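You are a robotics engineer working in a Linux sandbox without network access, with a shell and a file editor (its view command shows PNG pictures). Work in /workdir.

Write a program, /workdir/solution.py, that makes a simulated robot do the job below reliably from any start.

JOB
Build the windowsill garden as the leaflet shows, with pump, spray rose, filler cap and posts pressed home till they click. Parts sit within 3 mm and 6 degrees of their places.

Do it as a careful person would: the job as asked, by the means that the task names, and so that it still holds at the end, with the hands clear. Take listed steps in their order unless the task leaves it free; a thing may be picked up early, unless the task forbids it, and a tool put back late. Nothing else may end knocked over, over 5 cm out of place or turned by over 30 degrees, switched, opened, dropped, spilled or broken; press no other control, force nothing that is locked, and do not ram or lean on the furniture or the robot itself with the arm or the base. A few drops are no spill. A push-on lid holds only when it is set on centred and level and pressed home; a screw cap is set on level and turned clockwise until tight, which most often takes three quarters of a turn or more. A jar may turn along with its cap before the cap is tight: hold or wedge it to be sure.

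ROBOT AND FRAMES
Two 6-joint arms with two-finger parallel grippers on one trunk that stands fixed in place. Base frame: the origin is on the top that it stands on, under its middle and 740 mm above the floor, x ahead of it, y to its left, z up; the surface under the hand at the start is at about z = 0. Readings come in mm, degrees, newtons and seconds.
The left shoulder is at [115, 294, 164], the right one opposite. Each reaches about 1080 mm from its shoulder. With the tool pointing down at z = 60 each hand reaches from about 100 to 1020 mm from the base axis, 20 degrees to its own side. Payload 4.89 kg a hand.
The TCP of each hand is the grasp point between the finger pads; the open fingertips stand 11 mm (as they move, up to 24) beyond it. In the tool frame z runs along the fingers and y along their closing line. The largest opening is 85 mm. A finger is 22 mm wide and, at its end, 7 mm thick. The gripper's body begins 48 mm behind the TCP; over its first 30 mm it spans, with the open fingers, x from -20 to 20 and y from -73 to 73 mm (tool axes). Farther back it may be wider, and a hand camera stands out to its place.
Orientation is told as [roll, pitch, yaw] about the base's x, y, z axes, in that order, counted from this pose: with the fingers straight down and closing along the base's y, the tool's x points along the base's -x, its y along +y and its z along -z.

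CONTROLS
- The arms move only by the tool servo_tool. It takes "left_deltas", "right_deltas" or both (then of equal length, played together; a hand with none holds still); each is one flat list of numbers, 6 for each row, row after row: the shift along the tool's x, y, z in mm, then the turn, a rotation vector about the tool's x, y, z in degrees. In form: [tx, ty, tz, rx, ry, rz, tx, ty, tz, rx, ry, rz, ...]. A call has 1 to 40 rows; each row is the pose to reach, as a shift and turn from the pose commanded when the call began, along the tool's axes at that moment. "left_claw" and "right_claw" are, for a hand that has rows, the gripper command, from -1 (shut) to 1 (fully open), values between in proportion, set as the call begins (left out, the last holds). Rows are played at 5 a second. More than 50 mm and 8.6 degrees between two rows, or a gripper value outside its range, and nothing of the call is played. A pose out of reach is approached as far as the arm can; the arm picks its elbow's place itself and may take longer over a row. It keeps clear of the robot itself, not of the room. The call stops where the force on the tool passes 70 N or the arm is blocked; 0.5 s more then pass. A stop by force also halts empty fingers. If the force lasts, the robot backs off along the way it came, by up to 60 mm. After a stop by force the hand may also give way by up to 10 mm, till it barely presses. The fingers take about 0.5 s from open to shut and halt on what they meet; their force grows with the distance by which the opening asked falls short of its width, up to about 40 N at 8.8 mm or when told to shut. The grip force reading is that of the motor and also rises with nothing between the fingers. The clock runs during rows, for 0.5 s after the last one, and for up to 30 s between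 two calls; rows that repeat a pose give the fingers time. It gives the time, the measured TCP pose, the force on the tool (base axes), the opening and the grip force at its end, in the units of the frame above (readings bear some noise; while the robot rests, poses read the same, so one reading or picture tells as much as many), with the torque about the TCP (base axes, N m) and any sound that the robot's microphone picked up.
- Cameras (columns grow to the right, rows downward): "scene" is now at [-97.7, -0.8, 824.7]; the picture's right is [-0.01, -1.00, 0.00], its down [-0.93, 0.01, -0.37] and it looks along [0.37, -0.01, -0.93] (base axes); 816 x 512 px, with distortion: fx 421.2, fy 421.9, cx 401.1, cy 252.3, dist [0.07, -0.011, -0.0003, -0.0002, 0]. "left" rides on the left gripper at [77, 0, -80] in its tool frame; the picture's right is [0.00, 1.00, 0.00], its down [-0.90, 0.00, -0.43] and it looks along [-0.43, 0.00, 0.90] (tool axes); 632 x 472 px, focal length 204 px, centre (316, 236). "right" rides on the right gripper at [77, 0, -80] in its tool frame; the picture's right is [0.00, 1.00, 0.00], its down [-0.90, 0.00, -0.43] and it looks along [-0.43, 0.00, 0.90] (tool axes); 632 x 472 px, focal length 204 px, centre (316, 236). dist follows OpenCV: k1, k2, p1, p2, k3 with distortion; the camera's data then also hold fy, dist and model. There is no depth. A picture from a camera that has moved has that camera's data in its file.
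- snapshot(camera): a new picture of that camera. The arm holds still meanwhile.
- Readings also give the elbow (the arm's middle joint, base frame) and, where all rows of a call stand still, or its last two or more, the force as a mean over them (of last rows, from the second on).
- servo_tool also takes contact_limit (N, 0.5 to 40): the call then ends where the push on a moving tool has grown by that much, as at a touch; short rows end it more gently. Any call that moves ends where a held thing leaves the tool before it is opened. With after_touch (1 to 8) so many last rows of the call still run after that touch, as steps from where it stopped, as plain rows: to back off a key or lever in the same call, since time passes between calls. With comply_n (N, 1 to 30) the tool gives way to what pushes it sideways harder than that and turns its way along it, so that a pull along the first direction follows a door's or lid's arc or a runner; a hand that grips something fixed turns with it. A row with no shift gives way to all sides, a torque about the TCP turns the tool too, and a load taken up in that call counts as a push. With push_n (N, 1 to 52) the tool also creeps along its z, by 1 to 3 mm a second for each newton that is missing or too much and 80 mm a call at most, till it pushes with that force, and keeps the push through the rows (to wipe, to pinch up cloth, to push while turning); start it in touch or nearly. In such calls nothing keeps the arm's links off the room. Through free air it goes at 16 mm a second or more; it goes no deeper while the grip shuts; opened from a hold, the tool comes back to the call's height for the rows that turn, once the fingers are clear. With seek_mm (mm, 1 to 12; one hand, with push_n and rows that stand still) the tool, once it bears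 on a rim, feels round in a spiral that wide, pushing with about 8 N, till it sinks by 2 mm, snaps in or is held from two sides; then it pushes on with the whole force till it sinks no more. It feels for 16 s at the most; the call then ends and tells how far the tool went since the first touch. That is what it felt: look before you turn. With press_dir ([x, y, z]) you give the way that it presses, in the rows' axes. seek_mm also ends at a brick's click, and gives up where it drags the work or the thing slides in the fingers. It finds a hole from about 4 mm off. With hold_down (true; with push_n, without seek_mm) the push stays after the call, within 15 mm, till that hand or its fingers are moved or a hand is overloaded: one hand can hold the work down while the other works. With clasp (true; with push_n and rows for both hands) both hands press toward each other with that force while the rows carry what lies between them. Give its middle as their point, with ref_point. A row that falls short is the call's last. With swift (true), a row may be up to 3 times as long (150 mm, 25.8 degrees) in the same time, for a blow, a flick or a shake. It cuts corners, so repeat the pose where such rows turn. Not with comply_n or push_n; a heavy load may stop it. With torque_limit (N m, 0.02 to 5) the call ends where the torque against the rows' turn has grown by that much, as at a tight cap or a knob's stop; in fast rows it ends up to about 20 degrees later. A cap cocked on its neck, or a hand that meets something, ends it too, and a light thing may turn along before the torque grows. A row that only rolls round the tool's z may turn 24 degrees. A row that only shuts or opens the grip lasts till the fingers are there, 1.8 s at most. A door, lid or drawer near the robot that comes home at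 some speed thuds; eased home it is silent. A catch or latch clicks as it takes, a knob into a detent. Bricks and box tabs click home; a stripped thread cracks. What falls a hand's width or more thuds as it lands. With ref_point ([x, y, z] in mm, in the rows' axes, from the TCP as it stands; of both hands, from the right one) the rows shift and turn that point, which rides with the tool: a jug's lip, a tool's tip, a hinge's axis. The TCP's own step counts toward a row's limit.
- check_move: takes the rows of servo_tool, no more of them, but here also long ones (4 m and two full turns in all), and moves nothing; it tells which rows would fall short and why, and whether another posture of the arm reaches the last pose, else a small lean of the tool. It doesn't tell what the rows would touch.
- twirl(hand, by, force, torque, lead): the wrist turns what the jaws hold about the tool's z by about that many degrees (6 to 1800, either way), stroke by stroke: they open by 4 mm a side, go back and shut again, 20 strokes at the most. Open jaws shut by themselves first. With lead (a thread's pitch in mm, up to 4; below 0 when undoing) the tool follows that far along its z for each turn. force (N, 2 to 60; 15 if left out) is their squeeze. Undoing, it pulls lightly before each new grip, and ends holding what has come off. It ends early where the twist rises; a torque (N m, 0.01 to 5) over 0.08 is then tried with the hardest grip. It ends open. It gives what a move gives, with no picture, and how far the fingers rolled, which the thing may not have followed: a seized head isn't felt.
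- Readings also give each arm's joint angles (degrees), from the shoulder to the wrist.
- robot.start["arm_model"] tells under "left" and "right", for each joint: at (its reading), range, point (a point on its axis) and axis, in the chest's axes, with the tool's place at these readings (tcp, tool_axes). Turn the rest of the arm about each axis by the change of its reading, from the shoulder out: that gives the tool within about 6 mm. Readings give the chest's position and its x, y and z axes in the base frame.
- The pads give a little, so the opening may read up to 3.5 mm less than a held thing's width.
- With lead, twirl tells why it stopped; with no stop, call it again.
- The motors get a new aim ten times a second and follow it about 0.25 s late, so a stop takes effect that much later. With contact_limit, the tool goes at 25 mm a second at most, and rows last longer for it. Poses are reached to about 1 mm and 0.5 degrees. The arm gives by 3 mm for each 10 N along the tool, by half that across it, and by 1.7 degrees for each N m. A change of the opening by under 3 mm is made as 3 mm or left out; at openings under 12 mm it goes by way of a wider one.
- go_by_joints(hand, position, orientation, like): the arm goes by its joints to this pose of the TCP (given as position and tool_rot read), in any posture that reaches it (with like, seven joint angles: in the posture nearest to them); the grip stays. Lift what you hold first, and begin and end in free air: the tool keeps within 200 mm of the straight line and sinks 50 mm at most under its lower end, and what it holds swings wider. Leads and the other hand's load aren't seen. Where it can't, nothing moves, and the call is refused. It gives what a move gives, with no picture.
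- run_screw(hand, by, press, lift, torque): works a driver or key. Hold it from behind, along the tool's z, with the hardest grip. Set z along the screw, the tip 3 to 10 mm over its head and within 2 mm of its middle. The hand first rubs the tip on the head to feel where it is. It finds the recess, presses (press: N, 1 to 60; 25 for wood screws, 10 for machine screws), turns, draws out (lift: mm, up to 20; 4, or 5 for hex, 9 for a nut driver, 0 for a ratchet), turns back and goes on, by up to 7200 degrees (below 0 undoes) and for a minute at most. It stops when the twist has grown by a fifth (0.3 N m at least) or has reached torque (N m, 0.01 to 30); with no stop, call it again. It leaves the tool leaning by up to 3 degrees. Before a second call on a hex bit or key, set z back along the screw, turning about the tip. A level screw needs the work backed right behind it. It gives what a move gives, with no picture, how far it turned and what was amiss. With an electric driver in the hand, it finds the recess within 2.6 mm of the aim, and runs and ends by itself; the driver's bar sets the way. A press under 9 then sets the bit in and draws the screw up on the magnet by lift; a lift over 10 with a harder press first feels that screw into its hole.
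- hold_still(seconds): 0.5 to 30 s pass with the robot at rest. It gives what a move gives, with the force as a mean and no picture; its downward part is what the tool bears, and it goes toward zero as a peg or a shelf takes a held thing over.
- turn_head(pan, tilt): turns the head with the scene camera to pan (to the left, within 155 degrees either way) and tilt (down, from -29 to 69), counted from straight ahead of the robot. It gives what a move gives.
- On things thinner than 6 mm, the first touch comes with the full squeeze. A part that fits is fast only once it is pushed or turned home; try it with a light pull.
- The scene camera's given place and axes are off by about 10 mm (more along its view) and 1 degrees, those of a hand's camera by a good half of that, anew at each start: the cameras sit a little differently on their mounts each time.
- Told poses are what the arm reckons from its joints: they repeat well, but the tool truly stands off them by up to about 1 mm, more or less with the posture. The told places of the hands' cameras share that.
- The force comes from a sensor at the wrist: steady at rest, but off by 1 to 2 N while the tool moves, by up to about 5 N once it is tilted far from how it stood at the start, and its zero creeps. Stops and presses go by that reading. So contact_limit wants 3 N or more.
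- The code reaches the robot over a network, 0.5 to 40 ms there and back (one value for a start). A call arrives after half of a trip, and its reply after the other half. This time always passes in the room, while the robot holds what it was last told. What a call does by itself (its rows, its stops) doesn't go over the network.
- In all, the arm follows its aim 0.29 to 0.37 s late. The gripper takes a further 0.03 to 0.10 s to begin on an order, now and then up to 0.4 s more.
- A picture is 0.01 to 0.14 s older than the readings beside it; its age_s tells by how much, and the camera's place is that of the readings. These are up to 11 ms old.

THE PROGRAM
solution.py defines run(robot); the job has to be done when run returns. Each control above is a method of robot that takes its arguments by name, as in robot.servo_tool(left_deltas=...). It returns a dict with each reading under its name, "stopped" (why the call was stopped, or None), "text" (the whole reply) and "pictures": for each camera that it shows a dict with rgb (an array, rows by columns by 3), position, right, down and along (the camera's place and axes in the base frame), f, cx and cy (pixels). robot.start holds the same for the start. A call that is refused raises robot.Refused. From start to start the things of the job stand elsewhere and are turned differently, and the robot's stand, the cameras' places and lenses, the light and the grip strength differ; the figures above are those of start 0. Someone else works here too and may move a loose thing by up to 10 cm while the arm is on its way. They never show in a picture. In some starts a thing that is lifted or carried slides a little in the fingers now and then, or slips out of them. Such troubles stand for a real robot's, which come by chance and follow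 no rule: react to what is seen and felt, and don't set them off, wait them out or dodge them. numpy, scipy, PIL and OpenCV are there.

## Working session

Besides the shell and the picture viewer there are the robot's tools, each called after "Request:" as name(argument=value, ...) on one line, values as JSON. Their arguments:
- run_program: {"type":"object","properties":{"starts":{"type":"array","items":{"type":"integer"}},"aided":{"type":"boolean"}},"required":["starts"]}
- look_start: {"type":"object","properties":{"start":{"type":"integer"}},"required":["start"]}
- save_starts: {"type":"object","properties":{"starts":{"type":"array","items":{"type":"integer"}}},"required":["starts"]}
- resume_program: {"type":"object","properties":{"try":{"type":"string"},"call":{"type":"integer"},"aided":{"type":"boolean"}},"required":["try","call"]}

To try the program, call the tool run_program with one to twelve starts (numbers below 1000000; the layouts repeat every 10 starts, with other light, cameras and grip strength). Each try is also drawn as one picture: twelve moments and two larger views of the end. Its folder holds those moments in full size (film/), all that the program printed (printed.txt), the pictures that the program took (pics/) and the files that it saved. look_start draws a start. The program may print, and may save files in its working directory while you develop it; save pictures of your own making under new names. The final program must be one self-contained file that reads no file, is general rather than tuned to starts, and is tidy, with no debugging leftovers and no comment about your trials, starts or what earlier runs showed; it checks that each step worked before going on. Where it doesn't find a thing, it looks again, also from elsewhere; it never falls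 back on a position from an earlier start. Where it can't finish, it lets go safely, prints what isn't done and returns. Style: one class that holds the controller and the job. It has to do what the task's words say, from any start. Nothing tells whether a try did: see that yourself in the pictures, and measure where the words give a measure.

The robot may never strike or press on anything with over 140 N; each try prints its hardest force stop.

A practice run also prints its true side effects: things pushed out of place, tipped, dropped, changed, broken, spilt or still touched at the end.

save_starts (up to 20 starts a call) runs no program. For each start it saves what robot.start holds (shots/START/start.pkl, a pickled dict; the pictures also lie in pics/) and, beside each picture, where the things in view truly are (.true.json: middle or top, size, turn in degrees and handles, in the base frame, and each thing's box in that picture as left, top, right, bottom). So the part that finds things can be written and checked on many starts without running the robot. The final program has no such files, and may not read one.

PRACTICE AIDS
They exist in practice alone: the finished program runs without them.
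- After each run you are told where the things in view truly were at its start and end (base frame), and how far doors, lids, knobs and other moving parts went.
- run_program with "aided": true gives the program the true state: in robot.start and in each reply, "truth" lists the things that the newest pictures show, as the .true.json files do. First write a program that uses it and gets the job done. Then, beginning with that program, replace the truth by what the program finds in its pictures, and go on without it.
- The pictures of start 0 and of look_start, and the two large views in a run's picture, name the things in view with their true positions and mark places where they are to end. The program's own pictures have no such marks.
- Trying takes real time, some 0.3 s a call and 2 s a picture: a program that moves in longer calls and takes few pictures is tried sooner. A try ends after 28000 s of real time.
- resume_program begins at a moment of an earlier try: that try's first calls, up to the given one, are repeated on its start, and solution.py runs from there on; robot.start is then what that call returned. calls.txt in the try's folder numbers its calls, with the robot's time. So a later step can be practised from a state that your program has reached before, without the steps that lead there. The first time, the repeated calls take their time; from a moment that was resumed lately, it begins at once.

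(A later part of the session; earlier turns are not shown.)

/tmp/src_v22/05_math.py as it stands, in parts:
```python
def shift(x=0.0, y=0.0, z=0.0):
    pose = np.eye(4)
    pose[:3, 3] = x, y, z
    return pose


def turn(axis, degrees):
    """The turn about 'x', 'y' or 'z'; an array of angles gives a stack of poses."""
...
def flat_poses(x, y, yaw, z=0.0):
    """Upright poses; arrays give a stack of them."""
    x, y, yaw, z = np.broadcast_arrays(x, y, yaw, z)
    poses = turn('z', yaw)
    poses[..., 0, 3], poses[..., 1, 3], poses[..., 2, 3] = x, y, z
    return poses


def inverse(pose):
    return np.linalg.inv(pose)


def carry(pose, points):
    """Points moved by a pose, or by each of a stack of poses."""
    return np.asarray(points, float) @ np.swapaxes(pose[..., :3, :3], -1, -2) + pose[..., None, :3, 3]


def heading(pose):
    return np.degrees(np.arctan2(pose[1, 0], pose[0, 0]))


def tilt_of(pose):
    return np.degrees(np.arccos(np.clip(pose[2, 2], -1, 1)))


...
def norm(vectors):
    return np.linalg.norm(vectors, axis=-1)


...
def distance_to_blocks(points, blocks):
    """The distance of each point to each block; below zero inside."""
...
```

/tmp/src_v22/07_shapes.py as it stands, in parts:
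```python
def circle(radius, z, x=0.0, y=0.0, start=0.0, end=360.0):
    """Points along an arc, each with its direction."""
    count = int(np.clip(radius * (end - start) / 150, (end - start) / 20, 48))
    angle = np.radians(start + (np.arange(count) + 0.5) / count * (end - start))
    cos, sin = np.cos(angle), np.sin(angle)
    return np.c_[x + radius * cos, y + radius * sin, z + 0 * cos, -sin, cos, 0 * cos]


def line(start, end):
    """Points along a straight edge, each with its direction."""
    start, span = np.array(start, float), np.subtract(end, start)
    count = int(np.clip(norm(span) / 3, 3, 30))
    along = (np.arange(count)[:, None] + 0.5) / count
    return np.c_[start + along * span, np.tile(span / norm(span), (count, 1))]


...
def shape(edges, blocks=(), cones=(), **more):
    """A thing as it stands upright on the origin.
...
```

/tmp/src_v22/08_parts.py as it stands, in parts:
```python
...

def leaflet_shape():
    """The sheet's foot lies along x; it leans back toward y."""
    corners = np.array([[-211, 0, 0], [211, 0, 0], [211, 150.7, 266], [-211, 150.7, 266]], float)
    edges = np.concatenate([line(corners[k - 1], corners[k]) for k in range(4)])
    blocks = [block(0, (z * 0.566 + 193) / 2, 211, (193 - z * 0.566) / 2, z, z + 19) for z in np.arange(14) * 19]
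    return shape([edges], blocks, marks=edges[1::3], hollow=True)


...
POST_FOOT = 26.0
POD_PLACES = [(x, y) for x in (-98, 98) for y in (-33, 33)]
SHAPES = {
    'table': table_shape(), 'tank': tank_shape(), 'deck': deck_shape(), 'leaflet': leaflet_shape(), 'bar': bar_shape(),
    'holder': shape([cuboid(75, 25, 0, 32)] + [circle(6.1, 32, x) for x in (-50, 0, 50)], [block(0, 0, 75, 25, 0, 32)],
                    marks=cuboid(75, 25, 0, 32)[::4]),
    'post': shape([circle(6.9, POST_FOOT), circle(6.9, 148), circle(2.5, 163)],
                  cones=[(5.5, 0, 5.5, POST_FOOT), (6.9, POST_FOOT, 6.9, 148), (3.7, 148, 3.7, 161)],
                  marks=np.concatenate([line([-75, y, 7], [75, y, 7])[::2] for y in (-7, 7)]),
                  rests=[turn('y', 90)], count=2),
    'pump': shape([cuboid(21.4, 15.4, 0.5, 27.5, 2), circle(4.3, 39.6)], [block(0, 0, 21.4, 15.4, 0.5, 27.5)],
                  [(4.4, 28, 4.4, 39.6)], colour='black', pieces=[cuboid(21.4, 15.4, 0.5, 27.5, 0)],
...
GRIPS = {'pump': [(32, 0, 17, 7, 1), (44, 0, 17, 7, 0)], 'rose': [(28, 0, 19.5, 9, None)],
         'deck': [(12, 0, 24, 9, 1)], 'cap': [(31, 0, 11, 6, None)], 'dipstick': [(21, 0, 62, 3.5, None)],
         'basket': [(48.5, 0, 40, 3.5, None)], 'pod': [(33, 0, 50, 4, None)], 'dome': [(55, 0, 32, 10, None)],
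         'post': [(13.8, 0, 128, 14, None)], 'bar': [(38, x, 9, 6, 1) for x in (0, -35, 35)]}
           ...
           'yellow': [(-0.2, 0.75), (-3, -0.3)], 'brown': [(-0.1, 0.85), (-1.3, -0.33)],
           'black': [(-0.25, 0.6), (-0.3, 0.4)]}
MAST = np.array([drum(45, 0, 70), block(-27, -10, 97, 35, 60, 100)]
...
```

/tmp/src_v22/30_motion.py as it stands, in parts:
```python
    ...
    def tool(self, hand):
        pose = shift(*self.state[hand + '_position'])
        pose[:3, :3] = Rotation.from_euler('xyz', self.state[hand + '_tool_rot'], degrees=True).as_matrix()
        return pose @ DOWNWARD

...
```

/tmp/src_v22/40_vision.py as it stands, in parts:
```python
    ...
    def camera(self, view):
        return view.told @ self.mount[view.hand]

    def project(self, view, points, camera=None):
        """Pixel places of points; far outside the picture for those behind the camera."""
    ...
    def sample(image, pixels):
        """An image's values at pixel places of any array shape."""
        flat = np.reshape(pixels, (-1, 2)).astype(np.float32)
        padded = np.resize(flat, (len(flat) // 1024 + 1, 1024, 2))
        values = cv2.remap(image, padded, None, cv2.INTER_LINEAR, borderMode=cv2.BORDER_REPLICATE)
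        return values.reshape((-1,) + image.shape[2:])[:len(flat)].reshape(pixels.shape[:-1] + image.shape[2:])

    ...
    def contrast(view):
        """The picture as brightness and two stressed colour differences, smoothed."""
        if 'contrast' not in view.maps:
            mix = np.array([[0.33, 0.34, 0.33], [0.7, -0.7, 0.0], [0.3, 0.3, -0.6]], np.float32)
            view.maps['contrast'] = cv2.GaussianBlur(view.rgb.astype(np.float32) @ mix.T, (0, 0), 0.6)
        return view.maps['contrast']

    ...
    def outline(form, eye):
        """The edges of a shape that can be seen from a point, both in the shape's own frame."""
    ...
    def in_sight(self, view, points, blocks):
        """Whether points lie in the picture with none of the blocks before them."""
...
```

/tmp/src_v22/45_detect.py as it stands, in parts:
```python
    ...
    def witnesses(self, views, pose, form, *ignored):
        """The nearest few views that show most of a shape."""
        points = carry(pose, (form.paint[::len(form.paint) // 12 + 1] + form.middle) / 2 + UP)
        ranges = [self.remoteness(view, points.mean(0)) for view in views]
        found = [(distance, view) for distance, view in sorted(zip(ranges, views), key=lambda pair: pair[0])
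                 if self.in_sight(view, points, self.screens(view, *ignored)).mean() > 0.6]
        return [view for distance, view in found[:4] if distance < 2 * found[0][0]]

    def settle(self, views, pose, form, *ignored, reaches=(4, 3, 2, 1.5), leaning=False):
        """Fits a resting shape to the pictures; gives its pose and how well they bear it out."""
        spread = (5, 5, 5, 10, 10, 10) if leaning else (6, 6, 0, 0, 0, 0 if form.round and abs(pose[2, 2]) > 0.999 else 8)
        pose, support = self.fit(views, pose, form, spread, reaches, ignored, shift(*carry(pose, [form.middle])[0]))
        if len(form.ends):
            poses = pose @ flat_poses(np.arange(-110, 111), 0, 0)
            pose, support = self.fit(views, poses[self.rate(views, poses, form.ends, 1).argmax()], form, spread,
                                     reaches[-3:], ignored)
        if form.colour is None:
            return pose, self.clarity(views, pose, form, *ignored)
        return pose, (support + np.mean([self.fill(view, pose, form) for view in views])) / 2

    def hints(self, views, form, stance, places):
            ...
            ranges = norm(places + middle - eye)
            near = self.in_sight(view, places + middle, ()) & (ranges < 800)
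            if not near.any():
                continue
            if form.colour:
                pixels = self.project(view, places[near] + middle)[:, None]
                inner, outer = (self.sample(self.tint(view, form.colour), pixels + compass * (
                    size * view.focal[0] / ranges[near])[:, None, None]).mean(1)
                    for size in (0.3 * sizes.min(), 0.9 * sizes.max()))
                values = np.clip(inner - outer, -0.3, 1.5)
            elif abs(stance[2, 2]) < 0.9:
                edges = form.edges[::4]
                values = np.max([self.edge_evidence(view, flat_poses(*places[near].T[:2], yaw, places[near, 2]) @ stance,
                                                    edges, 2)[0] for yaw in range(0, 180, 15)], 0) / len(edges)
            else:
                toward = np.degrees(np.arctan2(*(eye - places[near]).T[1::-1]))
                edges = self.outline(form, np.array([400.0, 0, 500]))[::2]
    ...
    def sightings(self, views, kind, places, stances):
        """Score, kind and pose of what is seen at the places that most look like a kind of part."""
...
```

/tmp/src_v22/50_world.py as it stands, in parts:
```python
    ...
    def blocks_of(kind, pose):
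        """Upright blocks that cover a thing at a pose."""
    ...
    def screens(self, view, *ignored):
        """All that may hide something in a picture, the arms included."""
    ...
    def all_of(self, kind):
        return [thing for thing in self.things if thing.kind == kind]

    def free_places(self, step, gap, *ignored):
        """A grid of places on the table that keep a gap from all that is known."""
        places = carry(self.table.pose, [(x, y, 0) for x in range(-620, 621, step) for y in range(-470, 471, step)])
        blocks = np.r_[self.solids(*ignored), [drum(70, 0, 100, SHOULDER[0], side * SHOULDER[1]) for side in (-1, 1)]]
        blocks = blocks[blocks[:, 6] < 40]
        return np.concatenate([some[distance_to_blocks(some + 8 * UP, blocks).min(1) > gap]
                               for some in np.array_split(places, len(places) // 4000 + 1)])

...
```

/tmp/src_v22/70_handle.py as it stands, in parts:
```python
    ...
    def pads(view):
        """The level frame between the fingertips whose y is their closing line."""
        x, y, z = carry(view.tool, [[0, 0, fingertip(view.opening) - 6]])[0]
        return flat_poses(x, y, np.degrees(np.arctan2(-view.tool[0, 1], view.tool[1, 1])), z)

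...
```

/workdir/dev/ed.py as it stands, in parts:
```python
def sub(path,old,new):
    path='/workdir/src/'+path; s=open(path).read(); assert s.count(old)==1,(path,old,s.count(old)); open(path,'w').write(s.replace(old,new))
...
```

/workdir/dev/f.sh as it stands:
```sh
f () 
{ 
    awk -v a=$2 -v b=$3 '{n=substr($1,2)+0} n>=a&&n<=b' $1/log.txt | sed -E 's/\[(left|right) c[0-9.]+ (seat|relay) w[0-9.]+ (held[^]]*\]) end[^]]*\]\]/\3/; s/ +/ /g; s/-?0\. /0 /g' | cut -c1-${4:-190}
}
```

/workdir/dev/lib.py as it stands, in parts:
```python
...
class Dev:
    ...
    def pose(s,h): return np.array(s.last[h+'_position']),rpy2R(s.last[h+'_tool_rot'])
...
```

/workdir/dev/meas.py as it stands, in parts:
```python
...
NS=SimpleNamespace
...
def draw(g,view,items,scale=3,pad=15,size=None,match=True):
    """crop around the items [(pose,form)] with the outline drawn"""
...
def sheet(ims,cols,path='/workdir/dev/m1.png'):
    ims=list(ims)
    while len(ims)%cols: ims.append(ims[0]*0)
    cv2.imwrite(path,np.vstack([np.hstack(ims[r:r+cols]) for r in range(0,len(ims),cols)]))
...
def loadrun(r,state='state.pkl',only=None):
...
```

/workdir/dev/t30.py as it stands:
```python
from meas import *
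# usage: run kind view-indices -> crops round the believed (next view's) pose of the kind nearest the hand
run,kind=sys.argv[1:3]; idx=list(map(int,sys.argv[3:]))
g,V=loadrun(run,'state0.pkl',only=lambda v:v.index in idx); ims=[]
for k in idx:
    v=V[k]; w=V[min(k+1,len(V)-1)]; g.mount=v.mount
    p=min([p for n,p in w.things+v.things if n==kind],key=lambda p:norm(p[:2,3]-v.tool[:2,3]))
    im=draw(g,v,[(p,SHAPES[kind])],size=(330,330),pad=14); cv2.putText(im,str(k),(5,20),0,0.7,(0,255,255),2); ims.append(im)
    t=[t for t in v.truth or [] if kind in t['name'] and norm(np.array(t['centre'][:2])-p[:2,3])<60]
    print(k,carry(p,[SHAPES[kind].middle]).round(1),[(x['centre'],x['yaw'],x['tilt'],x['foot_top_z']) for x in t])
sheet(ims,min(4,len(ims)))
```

View /workdir/dev/m1.png

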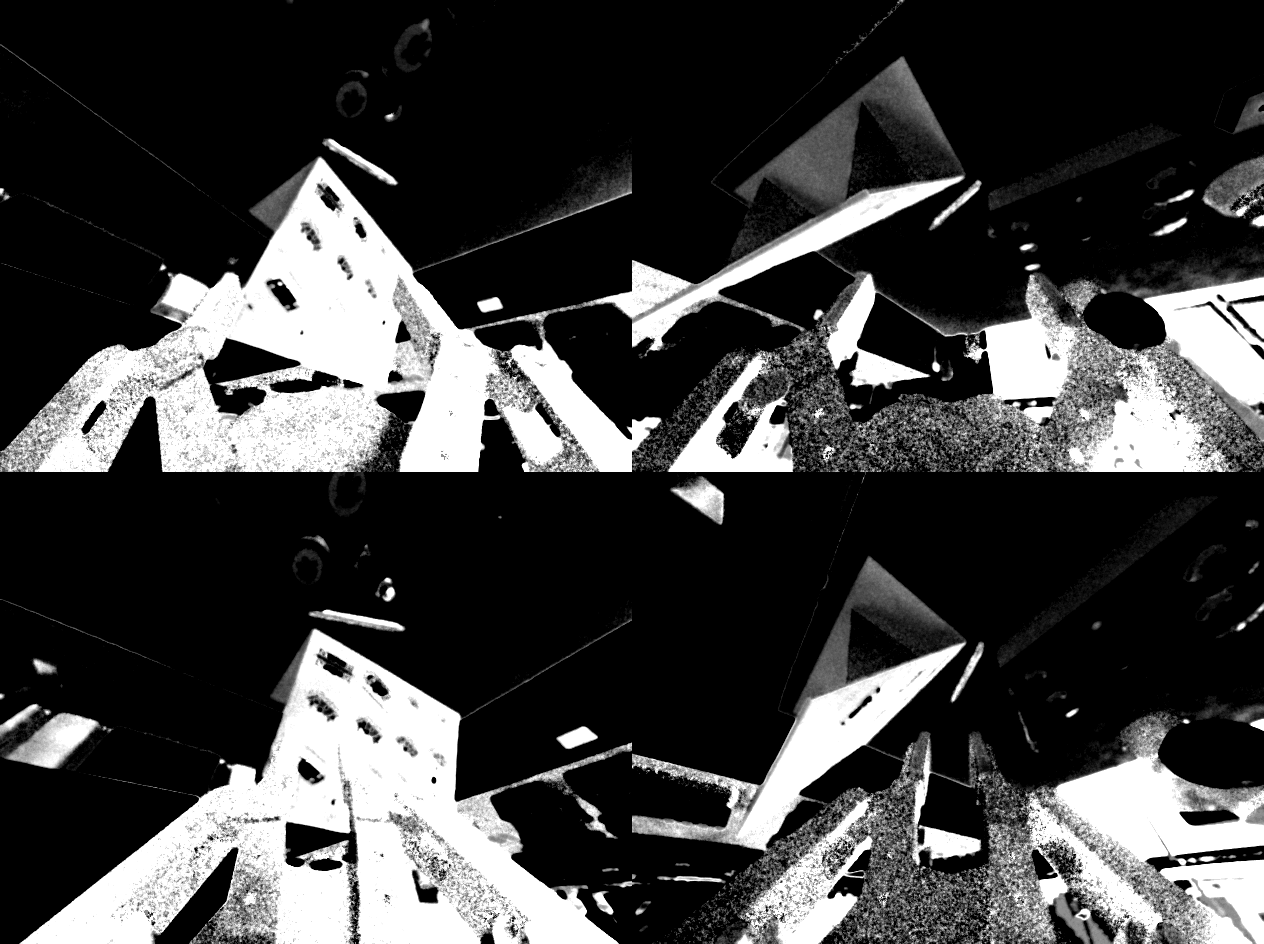

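```bash
cd /workdir/dev; export OMP_NUM_THREADS=1; cat > e1.py <<'EOF'
from ed import *
sub('08_parts.py',"""    'post': shape([circle(6.9, POST_FOOT), circle(6.9, 148), circle(2.5, 163)],
                  cones=[(5.5, 0, 5.5, POST_FOOT), (6.9, POST_FOOT, 6.9, 148), (3.7, 148, 3.7, 161)],
                  marks=np.concatenate([line([-75, y, 7], [75, y, 7])[::2] for y in (-7, 7)]),
                  rests=[turn('y', 90)], count=2),
""","""    'post': post_shape(),
""")
sub('08_parts.py',"""def leaflet_shape():""",'''def post_shape():
    """The foot goes into the tank, the pin into the bar. Only as it lies does it mirror the light from above."""
    cones = [(5.5, 0, 5.5, POST_FOOT), (6.9, POST_FOOT, 6.9, 148), (3.7, 148, 3.7, 161)]
    rims = [circle(5, 0), circle(6.9, POST_FOOT), circle(6.9, 148), circle(2.5, 163)]
    return shape(rims, cones=cones, pieces=[np.r_[circle(*cone[:2]), circle(*cone[2:])] for cone in cones],
                 ends=np.concatenate(rims), rests=[turn('y', 90)], colour='metal', count=2)


def leaflet_shape():''')
sub('08_parts.py',"""           'black': [(-0.25, 0.6), (-0.3, 0.4)]}""","""           'black': [(-0.25, 0.6), (-0.3, 0.4)], 'metal': [(0.1, 3), (-0.1, 3)]}""")
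sub('45_detect.py',"0.9 * sizes.max()))","0.9 * min(sizes.max(), 2 * sizes.min())))")
sub('45_detect.py',"""            poses = pose @ flat_poses(np.arange(-110, 111), 0, 0)
""","""            lengthwise = np.eye(3)[np.ptp(form.paint, axis=0).argmax()]
            poses = pose @ [shift(*way * lengthwise) for way in range(-110, 111)]
""")
sub('45_detect.py',"        if form.colour is None:\n            return pose, self.clarity","        if form.colour is None or form.colour == 'metal' and tilt_of(pose) < 8:\n            return pose, self.clarity")
EOF
python3 e1.py; ./build.sh; cat > t39.py <<'EOF'
from meas import *
import time
idx=(434,435,450,451)
g,V=loadrun('021_start42','state17.pkl',only=lambda v:v.index in idx)
ims=[]
for ks in ((434,),(435,),(434,435),(450,451)):
    views=[V[k] for k in ks]; t=time.time()
    r=g.sightings(views,'post',g.free_places(5,6),SHAPES['post'].stances[1:]); r.sort(key=lambda o:-o[0])
    print(ks,[(round(s,2),carry(q,[SHAPES[k].middle])[0,:2].round(),round(np.degrees(np.arctan2(q[1,2],q[0,2])))) for s,k,q in r],round(time.time()-t))
    ims+=[draw(g,views[-1],[(r[0][2],SHAPES['post'])],size=(500,400))]
sheet(ims,2)
EOF
python3 t39.py
```

```text
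1827 dev/garden.py
(434,) [(np.float64(0.76), array([530., 153.]), 60), (np.float64(0.72), array([526., 146.]), -119), (np.float64(0.67), array([523., 141.]), -119)] 2
(435,) [(np.float64(0.75), array([527., 152.]), 60), (np.float64(0.71), array([524., 143.]), -120), (np.float64(0.62), array([526., 145.]), -120), (np.float64(0.51), array([531., 159.]), 56)] 2
(434, 435) [(np.float64(0.7), array([526., 146.]), -120), (np.float64(0.69), array([524., 147.]), -120), (np.float64(0.48), array([530., 159.]), 55)] 3
(450, 451) [(np.float64(0.73), array([523., 143.]), -120), (np.float64(0.72), array([525., 145.]), -120), (np.float64(0.72), array([528., 152.]), 60), (np.float64(0.72), array([529., 152.]), 60), (np.float64(0.63), array([528., 150.]), -121)] 5
```

View /workdir/dev/m1.png

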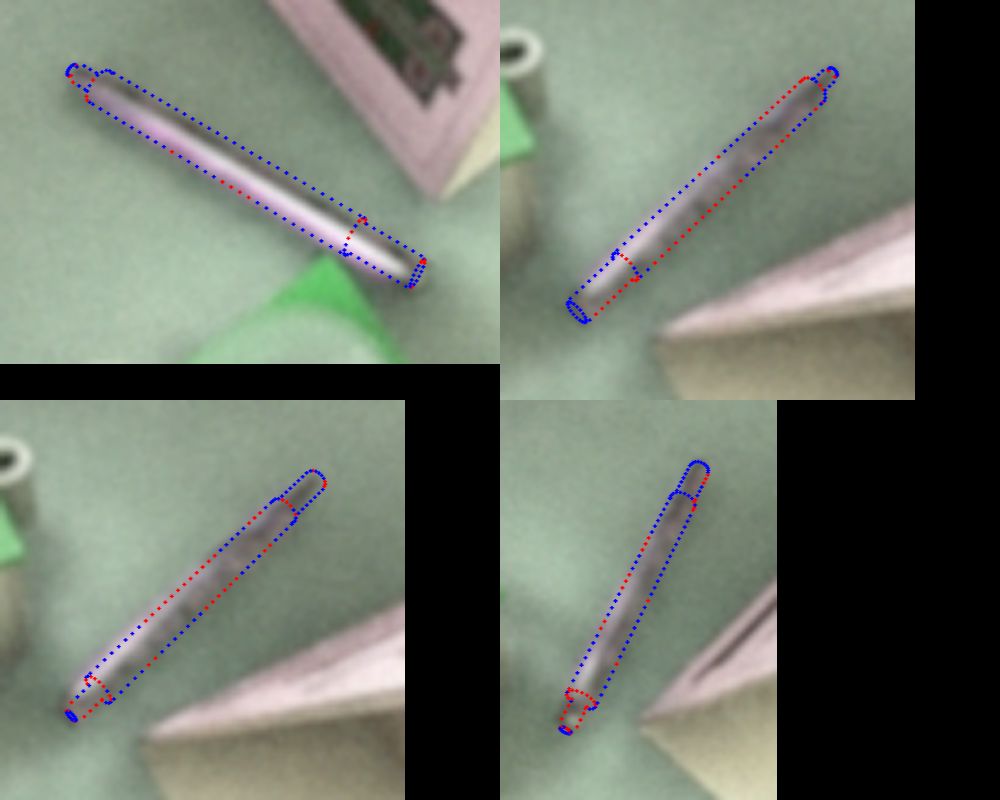

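```bash
cd /workdir/runs; . ../dev/f.sh; f 021_start42 520 585 170 | grep -v "play\|look_at\|find_small\|in_seats"| head -40; f 021_start42 1250 1275 170 | grep -v "play\|look_at\|find_small"; cat ../dev/t33.py ../dev/t34.py
```

```text
[526 t1058] NOTE found cap [473. 81. 9.] tilt0
[526 t1058] hunt (cap) True -> None
[526 t1058] seek cap -> None
[530 t1067] fit pod (v108) moved [ 0.46 -1.14 0 ] [0 0 0.] sup 0.77
[530 t1067] confirm <pod [470.3 203.9 0 ]> (v108) -> True
[530 t1067] fit pod (v108) moved [ 0.48 -0.83 0 ] [0 0 0.] sup 0.81
[530 t1067] confirm <pod [558. 179.3 0 ]> (v108) -> True
[530 t1067] fit cap (v108) moved [0.04 0.85 0 ] [0 0 0.] sup 0.78
[530 t1067] confirm <cap [472.9 81.8 0 ]> (v108) -> True
[534 t1074] fit cap (v108 v109) moved [-0.01 0 0 ] [0 0 0.] sup 0.78
[534 t1074] lose <cap [472.9 81.8 0 ]> -> None
[534 t1074] confirm <cap [472.9 81.8 0 ]> (v108 v109) 0.52 -> False
[536 t1077] take <cap [472.9 81.8 0 ]> held[ 0 0 -28.6 0 0 0 ] -> False
[545 t1098] NOTE found cap [473. 82. 9.] tilt0
[545 t1098] hunt (cap) True -> None
[545 t1098] seek cap -> None
[549 t1109] fit pod (v113) moved [-0.12 -0.1 0 ] [0 0 0.] sup 0.78
[549 t1109] confirm <pod [470.2 203.8 0 ]> (v113) -> True
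[549 t1109] fit pod (v113) moved [-0.34 -0.06 0 ] [0 0 0.] sup 0.84
[549 t1109] confirm <pod [557.7 179.3 0 ]> (v113) -> True
[549 t1109] fit cap (v113) moved [-0.05 0.18 0 ] [0 0 0.] sup 0.8
[549 t1109] confirm <cap [472.5 81.7 0 ]> (v113) -> True
[553 t1115] fit cap (v113 v114) moved [0 0.01 0 ] [0 0 0.] sup 0.8
[553 t1115] lose <cap [472.5 81.7 0 ]> -> None
[553 t1115] confirm <cap [472.5 81.7 0 ]> (v113 v114) 0.49 -> False
[555 t1119] take <cap [472.5 81.7 0 ]> held[ 0 0 -28.6 0 0 0 ] -> False
[565 t1145] NOTE found cap [473. 81. 9.] tilt0
[565 t1145] hunt (cap) True -> None
[565 t1145] seek cap -> None
[570 t1161] fit pod (v118) moved [0.18 0.1 0 ] [0 0 0.] sup 0.8
[570 t1161] confirm <pod [470.4 203.9 0 ]> (v118) -> True
[570 t1161] fit pod (v118) moved [ 0.49 -0.3 0 ] [0 0 0.] sup 0.81
[570 t1161] confirm <pod [558.2 179. 0 ]> (v118) -> True
[570 t1161] fit cap (v118) moved [-0.21 -0.12 0 ] [0 0 0.] sup 0.8
[570 t1161] confirm <cap [472.7 81.2 0 ]> (v118) -> True
[574 t1167] fit cap (v118 v119) moved [0.02 0 0 ] [0 0 0.] sup 0.8
[574 t1167] confirm <cap [472.7 81.2 0 ]> (v118 v119) 0.46 -> True
[578 t1171] fit cap (v120) moved [ 0 0 0.] [ 0 0 -0.] sup 0.0
[578 t1171] note_grip <cap [472.7 81.2 0 ]> held[ 0 0 -28.6 0 0 0 ] v120 -> None
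[580 t1174] take <cap [472.7 81.2 0 ]> held[ 0 0 -28.6 0 0 0 ] -> True
[1250 t2296] fit deck (v259) moved [0.13 0.07 0.21] [0 0 0.01] sup 0.85
[1250 t2296] register v259 -> True
[1250 t2296] fit dome (v259) moved [ 1.1 -0.73 -0.91] [0 0 0.] sup 0.8
[1250 t2296] verify <dome [414.8 105.3 71.4]> held[ 8.4 0 -41. 0 -15. 0 ] -0.09 -> True
[1250 t2296] insert <dome [414.8 105.3 71.4]> held[ 8.4 0 -41. 0 -15. 0 ] <basket [414. 106.9 38.4]> [-98. 33. 73. 0 0 90.] -> True
[1250 t2296] install dome basket (-98 33 73.00) -> True
[1250 t2296] TRUTH growing dome [-97.6 33.75 94.79] [73.0, 116.0] tilt 0 yaw -129.02
[1250 t2296] STEP 15 dome basket (98, -33, 73.0)
[1255 t2312] fit dome (v260) moved [-0.22 -0.37 0 ] [0 0 0.] sup 0.46
[1255 t2312] lose <dome [-119.7 -146.7 0 ]> -> None
[1255 t2312] confirm <dome [-119.7 -146.7 0 ]> (v260) -> False
[1255 t2312] take <dome [-119.7 -146.7 0 ]> held[ 0 0 -42.1 0 0 0 ] -> False
[1268 t2348] in_seats (v261 v262 v263 v264) dome -> ()
[1268 t2348] leaning (v261 v262 v263 v264) dome [-121.3 -147.1 21.5] -> ((0.31 dome [ -80.61 -160.9 135.23 79.84 139.35 -12.2 ]) (0.30 dome [ -72.29 -172.46 97.74 -22.3 1
from meas import *
R={}
for r in sys.argv[1:]:
    g,V=loadrun(r,'state0.pkl',only=lambda v:v.tag=='take')
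    for a,b,c in zip(V,V[1:],V[2:]):
        if a.tag==b.tag==c.tag=='take' and a.tool[2,3]>b.tool[2,3]+50 and c.opening<b.opening-4:
            g.things=[NS(kind=k,form=SHAPES[k],pose=p,seat=None) for k,p in c.things]
            tip=g.pads(c)[:3,3]; t=min([t for t in g.things if t.kind in GRIPS],key=lambda t:distance_to_blocks(tip,g.blocks_of(t.kind,t.pose)).min())
            R.setdefault(t.kind,[]).append([g.settle([a],t.pose,t.form,t)[1],g.settle([b],t.pose,t.form,t,reaches=(1.5,))[1],g.settle([a,b],t.pose,t.form,t)[1],c.opening/100])
for k,x in R.items(): print(k,*['/'.join(f'{100*y:.0f}' for y in s) for s in x])
from meas import *
# usage: kind run:view ... -> plain crops
kind=sys.argv[1]; ims=[]
for a in sys.argv[2:]:
    run,k=a.split(':'); k=int(k); g,V=loadrun(run,sorted(glob.glob(run_dir(run)+'/state*.pkl'))[0].split('/')[-1],only=lambda v:v.index==k); v=V[k]
    p=min([p for n,p in v.things if n==kind],key=lambda p:norm(p[:2,3]-v.tool[:2,3])); uv=g.project(v,carry(p,SHAPES[kind].skin))
    c=(uv.min(0)+uv.max(0))/2; s=int(np.ptp(uv,axis=0).max()*1.25)
    ims.append(cv2.resize(cv2.getRectSubPix(v.rgb[:,:,::-1].copy(),(s,s),tuple(c)),(400,400),interpolation=cv2.INTER_CUBIC)[::-1,::-1])
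sheet(ims,min(len(ims),4))
```

```bash
cd /workdir/dev; export OMP_NUM_THREADS=1; . ./f.sh; cd ../runs; f 021_start42 1751 1935 170 | grep "confirm\|fit dome"; cd ../dev; python3 t34.py cap 021_start42:108 021_start42:109 021_start42:119 021_start42:120; cp m1.png m2.png; python3 t34.py dome 021_start42:260  021_start42:261 021_start42:412 021_start42:413 2>&1 | tail -1; python3 -c "
import cv2,numpy as np; cv2.imwrite('m1.png',np.vstack([cv2.imread('m2.png'),cv2.imread('m1.png')]))"
```

```text
[1751 t3865] fit dome (v384) moved [ 0.79 -0.76 0.42] [ 0 0 -0.] sup 0.65
[1800 t4004] fit dome (v399) moved [2.15 1.79 0 ] [0 0 0.] sup 0.51
[1800 t4004] confirm <dome [-119.4 -145.9 0 ]> (v399) -> True
[1809 t4021] fit dome (v400) moved [-0.61 -1.41 0 ] [0 0 0.] sup 0.44
[1809 t4021] confirm <dome [-119.4 -145.9 0 ]> (v400) -> False
[1872 t4275] fit dome (v417) moved [1.86 1.79 0 ] [0 0 0.] sup 0.47
[1872 t4275] confirm <dome [-119.6 -145.6 0 ]> (v417) -> True
[1881 t4293] fit dome (v418) moved [-0.42 -0.88 0 ] [0 0 0.] sup 0.47
[1881 t4293] confirm <dome [-119.6 -145.6 0 ]> (v418) -> False
[1898 t4337] fit dome (v423) moved [-1.03 0.68 0 ] [0 0 0.] sup 0.42
[1898 t4337] confirm <dome [-122.5 -146.7 0 ]> (v423) -> True
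[1907 t4356] fit dome (v424) moved [-0.67 1.3 0 ] [0 0 0.] sup 0.52
[1907 t4356] confirm <dome [-123.2 -145.4 0 ]> (v424) -> True
[1911 t4362] fit dome (v424 v425) moved [ 1.57 -0.17 0 ] [0 0 0.] sup 0.48
[1911 t4362] confirm <dome [-121.6 -145.6 0 ]> (v424 v425) 0.37 -> True
[1915 t4366] fit dome (v426) moved [ 0.01 -0.6 0 ] [0 0 0.] sup 0.63
[1935 t4395] fit dome (v430) moved [ 0.09 -0.81 -0.34] [ 0 0 -0.] sup 0.58
```

View /workdir/dev/m1.png

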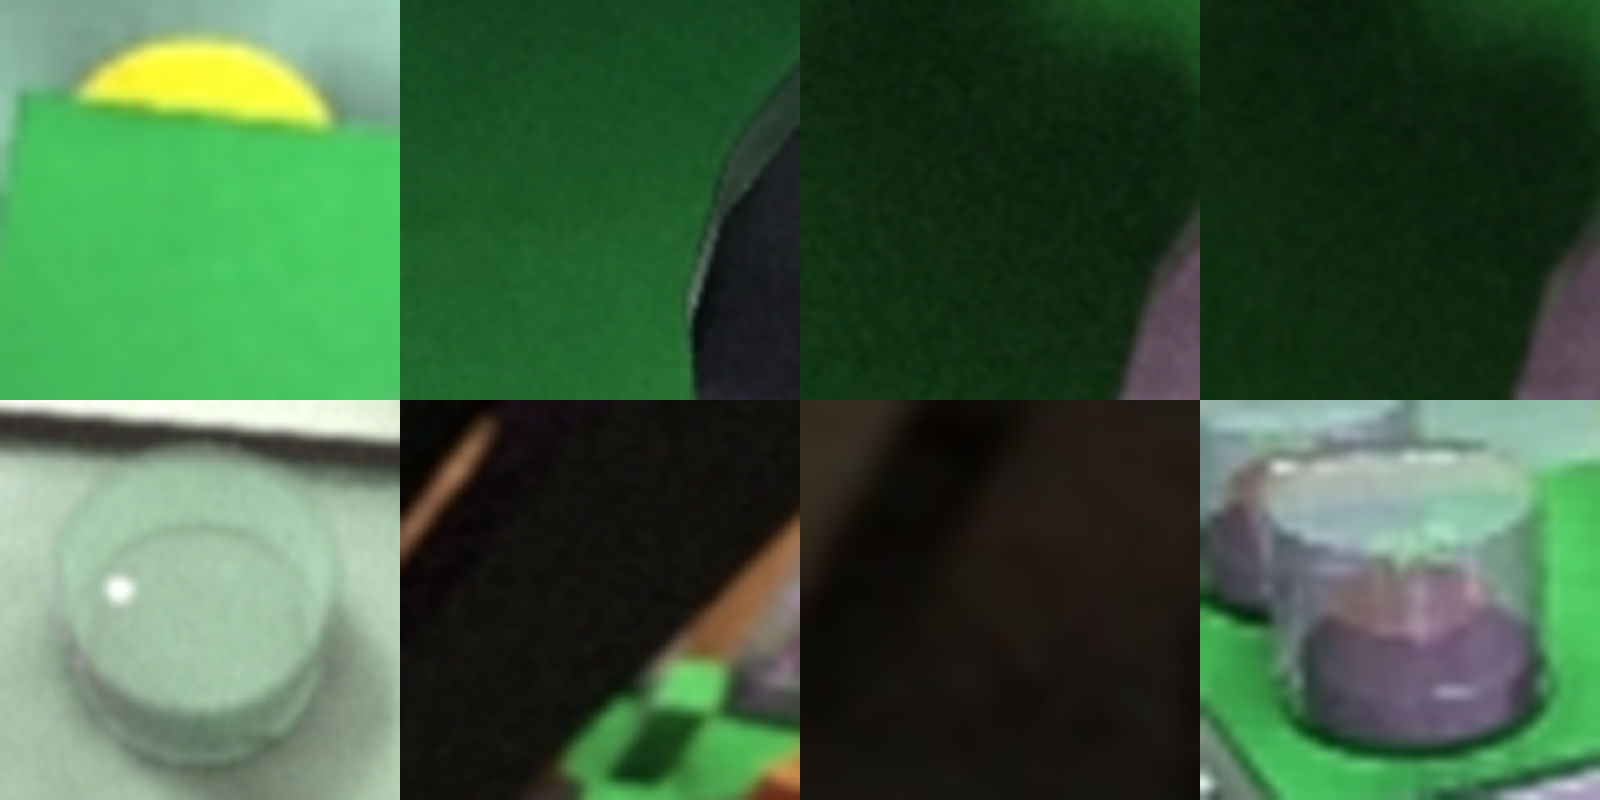

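```bash
cd /workdir/dev; export OMP_NUM_THREADS=1; cat > t40.py <<'EOF'
from meas import *
from scipy.ndimage import uniform_filter1d
def slopes(self,view,pose,form,offsets,blocks,n):
    edges = self.outline(form, carry(inverse(pose), [self.camera(view)[:3, 3]])[0])
    edges = edges[self.in_sight(view, carry(pose, edges[:, :3]), blocks)]
    if not len(edges): return np.zeros((0,len(offsets)-2))
    pixels = self.project(view, carry(pose, edges[:, :3]))
    along = self.project(view, carry(pose, edges[:, :3] + edges[:, 3:])) - pixels
    along /= np.maximum(norm(along), 1e-6)[:, None]
    across = along[:, ::-1] * [-1, 1]
    places = (pixels[:, None, None] + across[:, None, None] * offsets[:, None, None] + along[:, None, None] * np.array([-1.2, 0, 1.2])[:, None])
    profile = uniform_filter1d(self.sample(self.contrast(view), places).mean(2),n,axis=0)
    level = profile[..., 0].mean(1, keepdims=True) + 40
    return norm(profile[:, 2:] - profile[:, :-2]) / level
def clar(g,v,pose,form,ign,n,eps=0.004):
    offsets = np.arange(-7, 7.1, 0.5); s=slopes(g,v,pose,form,offsets,g.screens(v,*ign),n)
    if not len(s): return 0
    near = s[:, np.abs(offsets[1:-1]) <= 1].max(1); around = np.percentile(s[:, np.abs(offsets[1:-1]) >= 2], 60, axis=1)
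    return np.clip((near - 1.3 * around) / (0.6 * near + eps), 0, 1).sum() / (len(s) + 3)
P=[];N=[];rng=np.random.default_rng(0); f=SHAPES['dome']; info=[]
for r in ['020_start31','020_start34','020_start38','021_start42','021_start43','021_start45']:
    g,V=loadrun(r,'state0.pkl',only=lambda v:v.tag=='take')
    for v in V:
        if v.tag!='take' or not 64<v.opening<73: continue
        g.things=[NS(kind=k,form=SHAPES[k],pose=p,seat=None) for k,p in v.things]
        t=min(g.all_of('dome'),key=lambda t:norm(t.pose[:2,3]-v.tool[:2,3]))
        if tilt_of(t.pose)>5 or not any('dome' in x['name'] and norm(x['centre'][:2]-t.pose[:2,3])<6 for x in v.truth): continue
        p,s=g.settle([v],t.pose,f,t); P.append([clar(g,v,p,f,[t],n,e) for n,e in((1,.004),(3,.004),(5,.004),(7,.004),(5,.002),(9,.002))]); info.append((r,v.index))
        for _ in range(3):
            a=rng.uniform(0,360); d=rng.uniform(20,100)
            q=shift(d*np.cos(a),d*np.sin(a))@t.pose
            if not g.witnesses([v],q,f,t): continue
            p,s=g.settle([v],q,f,t); N.append([clar(g,v,p,f,[t],n,e) for n,e in((1,.004),(3,.004),(5,.004),(7,.004),(5,.002),(9,.002))])
P=np.array(P);N=np.array(N); print(len(P),len(N))
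print(np.percentile(P,[0,5,20,50],axis=0).round(2)); print(np.percentile(N,[50,80,95,100],axis=0).round(2)); print([info[k] for k in P[:,0].argsort()[:6]])
EOF
python3 t40.py
```

```text
44 118
[[0.38 0.36 0.33 0.29 0.34 0.28]
 [0.41 0.39 0.36 0.33 0.37 0.33]
 [0.65 0.63 0.62 0.61 0.64 0.63]
 [0.8  0.78 0.78 0.76 0.79 0.76]]
[[0.15 0.12 0.11 0.1  0.14 0.12]
 [0.22 0.19 0.2  0.19 0.23 0.23]
 [0.28 0.26 0.27 0.28 0.3  0.32]
 [0.35 0.34 0.44 0.55 0.47 0.67]]
[('021_start42', 400), ('021_start42', 260), ('021_start42', 418), ('021_start42', 424), ('020_start31', 141), ('020_start38', 164)]
```

```bash
cd /workdir/dev; export OMP_NUM_THREADS=1; python3 t30.py 021_start42 dome 400 260 424 425; cp m1.png m2.png; python3 t30.py 020_start31 dome 141 142 150 151; python3 -c "
import cv2,numpy as np; cv2.imwrite('m1.png',np.vstack([cv2.imread('m2.png'),cv2.imread('m1.png')]))"
```

```text
400 [[-119.4 -145.9   21.5]] [([-121.0, -147.0, 22.0], 133.0, 0, [0.0, 43.0])]
260 [[-119.7 -146.7   21.5]] [([-121.0, -148.0, 22.0], 133.0, 0, [0.0, 43.0])]
424 [[-122.5 -146.7   21.5]] [([-121.0, -147.0, 22.0], 133.0, 0, [0.0, 43.0])]
425 [[-121.6 -145.6   21.5]] [([-121.0, -147.0, 22.0], 133.0, 0, [0.0, 43.0])]
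141 [[549.5  -0.1  21.5]] [([550.0, -2.0, 22.0], -162.0, 0, [0.0, 43.0])]
142 [[550.4  -1.2  21.5]] [([550.0, -2.0, 22.0], -162.0, 0, [0.0, 43.0])]
150 [[405.9  55.3  21.5]] [([405.0, 54.0, 22.0], 66.0, 0, [0.0, 43.0])]
151 [[ 608.6 -226.7  147.7]] [([608.0, -227.0, 147.0], 74.0, 0, [126.0, 169.0])]
```

View /workdir/dev/m1.png

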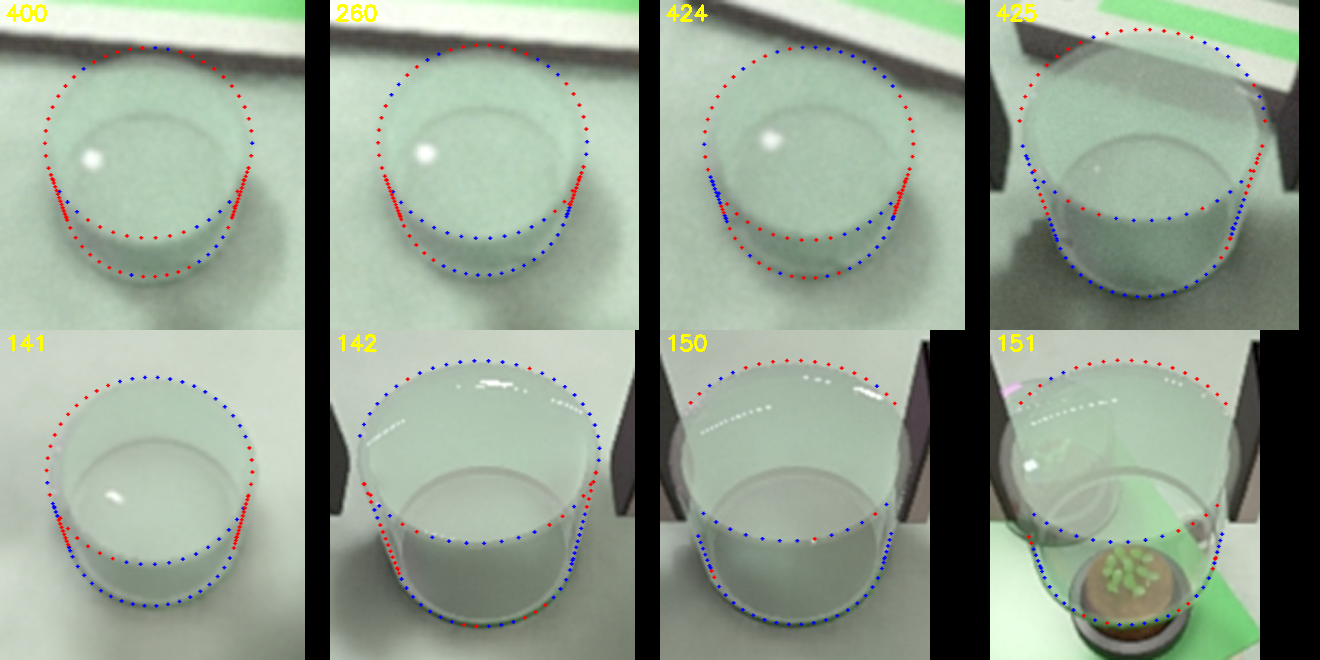

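```bash
cd /workdir/dev; export OMP_NUM_THREADS=1; cat > t41.py <<'EOF'
from meas import *
R={};N={}; rng=np.random.default_rng(0)
for r in sys.argv[1:]:
    g,V=loadrun(r,'state0.pkl',only=lambda v:v.tag=='take')
    for a,b,c in zip(V,V[1:],V[2:]):
        if a.tag==b.tag==c.tag=='take' and a.tool[2,3]>b.tool[2,3]+50 and c.opening<b.opening-4:
            g.things=[NS(kind=k,form=SHAPES[k],pose=p,seat=None) for k,p in c.things]
            tip=g.pads(c)[:3,3]; t=min([t for t in g.things if t.kind in GRIPS],key=lambda t:distance_to_blocks(tip,g.blocks_of(t.kind,t.pose)).min())
            R.setdefault(t.kind,[]).append([g.settle([a],t.pose,t.form,t)[1],g.settle([b],t.pose,t.form,t,reaches=(1.5,))[1],g.settle([a,b],t.pose,t.form,t)[1],b.index+int(r[-2:])*1000])
            for _ in range(2):
                an=rng.uniform(0,7); d=rng.uniform(15,60); q=shift(d*np.cos(an),d*np.sin(an))@t.pose
                N.setdefault(t.kind,[]).append([g.settle([a],q,t.form,t)[1],g.settle([b],q,t.form,t,reaches=(1.5,))[1]])
for k,x in R.items():
    x=np.array(x); n=np.array(N[k]); print(k,len(x),'above',np.sort(x[:,0])[:4].round(2),'low',np.sort(x[:,1])[:5].round(2),x[x[:,1].argsort()[:3],3].astype(int),'| false above',np.sort(n[:,0])[-3:].round(2),'low',np.sort(n[:,1])[-3:].round(2))
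EOF
python3 t41.py 020_start31 020_start34 020_start38 021_start42 021_start43 021_start45 021_start47
```

```text
pump 23 above [0.78 0.79 0.79 0.8 ] low [0.66 0.67 0.68 0.71 0.72] [42026 42038 43025] | false above [0.3  0.32 0.33] low [0.24 0.27 0.32]
rose 8 above [0.75 0.8  0.88 0.88] low [0.76 0.81 0.85 0.86 0.87] [43046 34036 31040] | false above [0.15 0.16 0.22] low [0.2  0.23 0.23]
deck 7 above [0.83 0.83 0.85 0.87] low [0.74 0.78 0.79 0.8  0.81] [45059 43057 47055] | false above [0.12 0.25 0.41] low [0.08 0.11 0.12]
cap 18 above [0.57 0.78 0.79 0.81] low [0.   0.04 0.62 0.77 0.77] [42119 34054 34061] | false above [0.11 0.15 0.19] low [0.14 0.16 0.17]
dipstick 16 above [0.71 0.74 0.78 0.81] low [0.66 0.7  0.76 0.76 0.76] [43086 47101 38069] | false above [0.16 0.17 0.17] low [0.15 0.16 0.16]
basket 40 above [0.73 0.75 0.75 0.76] low [0.05 0.59 0.63 0.63 0.63] [38077 43114 47094] | false above [0.32 0.33 0.34] low [0.31 0.31 0.38]
pod 45 above [0.74 0.75 0.76 0.76] low [0.51 0.55 0.6  0.63 0.67] [31120 31131 47191] | false above [0.29 0.29 0.33] low [0.26 0.26 0.33]
dome 25 above [0.47 0.62 0.62 0.62] low [0.51 0.63 0.65 0.67 0.68] [42319 42425 34146] | false above [0.32 0.32 0.37] low [0.3  0.33 0.36]
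post 8 above [0.7  0.78 0.8  0.86] low [0.38 0.71 0.71 0.74 0.76] [42432 38176 31170] | false above [0.48 0.55 0.72] low [0.43 0.7  0.86]
bar 5 above [0.9  0.91 0.92 0.92] low [0.66 0.77 0.83 0.84 0.88] [38189 31187 31182] | false above [0.23 0.24 0.24] low [0.2  0.21 0.21]
```

```bash
cd /workdir/dev; export OMP_NUM_THREADS=1; cat > t42.py <<'EOF'
from meas import *
# final error of each seated part (truth, tank frame by mean of truths) expressed in the tool's level axes at the verify view; plus what verify measured
for r in sys.argv[1:]:
    g,V=loadrun(r,'state0.pkl',only=lambda v:False); out={}
    for a,v,w in zip(V,V[1:],V[2:]):
        if v.tag!='verify' or a.tag!='insert': continue
        pads=g.pads(a); T=dict((k,p) for k,p in w.things if k in('tank','deck'))
        kind,p=min([(k,p) for k,p in w.things if k in('basket','pod','dome') and abs(GRIPS[k][0][0]-a.opening)<3.2],key=lambda kp:norm(kp[1][:2,3]-pads[:2,3]),default=(None,None))
        if kind is None or norm(p[:2,3]-pads[:2,3])>15: continue
        t=min([t for t in v.truth if kind in t['name']],key=lambda t:norm(t['centre'][:2]-p[:2,3])); d=[t for t in v.truth if 'deck' in t['name']][0]
        true_deck=flat_poses(*d['centre'][:2],heading(T['deck'])); seats=carry(true_deck,[(x,y,0) for x,y in POD_PLACES])[:,:2]
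        e=(t['centre'][:2]-seats); k=norm(e).argmin(); e=e[k]
        m=p[:2,3]-carry(T['deck'],[(*POD_PLACES[k],0)])[0,:2]
        out.setdefault(kind,[]).append(f"{a.hand[0]}{np.degrees(np.arccos(-a.tool[2,2])):.0f} {(e@pads[:2,:2]).round(1)}/{(m@pads[:2,:2]).round(1)}".replace('  ',' '))
    for k in out: print(r[-2:],k,*out[k])
EOF
python3 t42.py 020_start31 020_start34 020_start38 021_start42 021_start43 021_start45 021_start47
```

```text
31 basket r0 [-1. -0.2]/[-0.3 0.4] r0 [ 1.3 -0. ]/[1.7 0.2] r0 [1. 0.2]/[1. 0.6] r0 [1.4 0.9]/[1.2 0.3]
31 pod r0 [-1. -0.3]/[-0.5 0.1] r0 [1.3 1.2]/[1.8 1.1] l0 [0. 1.1]/[0.5 0.7] r0 [2.2 0.9]/[1.6 0.6]
31 dome r0 [1.9 0.7]/[0.4 0.6] r0 [0.4 0.1]/[0.9 1.2] r0 [0.9 1.3]/[-0.  1.4] l0 [-0.5 1.4]/[-0.4 1.5]
34 basket l0 [-0.1 0.1]/[ 0. -0.1] l0 [-0.3 0.3]/[-0. -0.1] r0 [0.6 0.3]/[0. 0.1] l0 [-0.6 -0.7]/[ 0.1 -0.5]
34 pod l0 [0.4 2.3]/[1.3 1.4] l0 [0.6 0.7]/[0.7 0.7] l0 [-0.3 0.6]/[0.9 0.8] r0 [0.9 1.7]/[0.3 1. ]
34 dome l0 [-0.4 1.1]/[0.8 1.3] r0 [-1.1 -0.8]/[-1.3 -0.2] r0 [-0.3 -0.2]/[-0.4 0.5] l15 [ 0.7 -0.8]/[ 0.1 -0.5]
38 basket l0 [-0.9 0.4]/[-0.2 0.1] l0 [-0.1 0.6]/[0. 0.3] l0 [-1.7 0.4]/[-0.6 0.2] r0 [0.2 1.1]/[0.4 0.8]
38 pod r0 [0.2 1.1]/[0.3 1.2] r1 [1.9 1.2]/[1.2 0.3] r0 [1.4 0.3]/[2. 0.] l0 [-2.3 -1.4]/[-0.6 -1.1]
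38 dome l0 [0.4 0.3]/[0.8 0.5] l0 [1. 0.9]/[1.3 1.2] r0 [0.9 2.5]/[-0.2 1.2] l0 [-2.1 0.1]/[-1.7 -0.1]
42 basket l0 [ 0.3 -0.3]/[ 0.6 -0.1] r0 [0.5 0.8]/[1.1 0.3] r0 [ 0.6 -0.2]/[ 1.3 -0.2] l0 [-0.5 0.1]/[-0.1 -0.3]
42 pod l0 [0.8 1. ]/[1.8 0.3] l0 [0.2 0.8]/[1.1 0.4] l0 [0.8 0.1]/[1.4 0.3] l0 [-0.4 0.1]/[-0. -0.1]
42 dome l0 [1.3 2.3]/[1.5 1. ] l15 [0.6 0.1]/[1. 0.5] r0 [-0.1 -0.6]/[-0.9 -0.4] r0 [-0.4 0.6]/[0.1 0.6]
43 basket l0 [-1.  0.4]/[-0.  0.2] r0 [0.3 1.1]/[-0.  0.5] l0 [-0.6 1.1]/[-0.2 0.7]
43 pod l0 [-1.  0.5]/[-0.3 0.6] r0 [ 0.7 -0.1]/[0.3 0. ]
47 basket l0 [-0.6 -0.4]/[-0.1 0.7] r0 [0.3 0. ]/[1.3 0.2] l0 [ 0.3 -0.4]/[0.1 0.5]
47 pod l0 [-0.6 -0.4]/[0.6 0.2] r0 [0.3 0.6]/[1.5 0.2]
```

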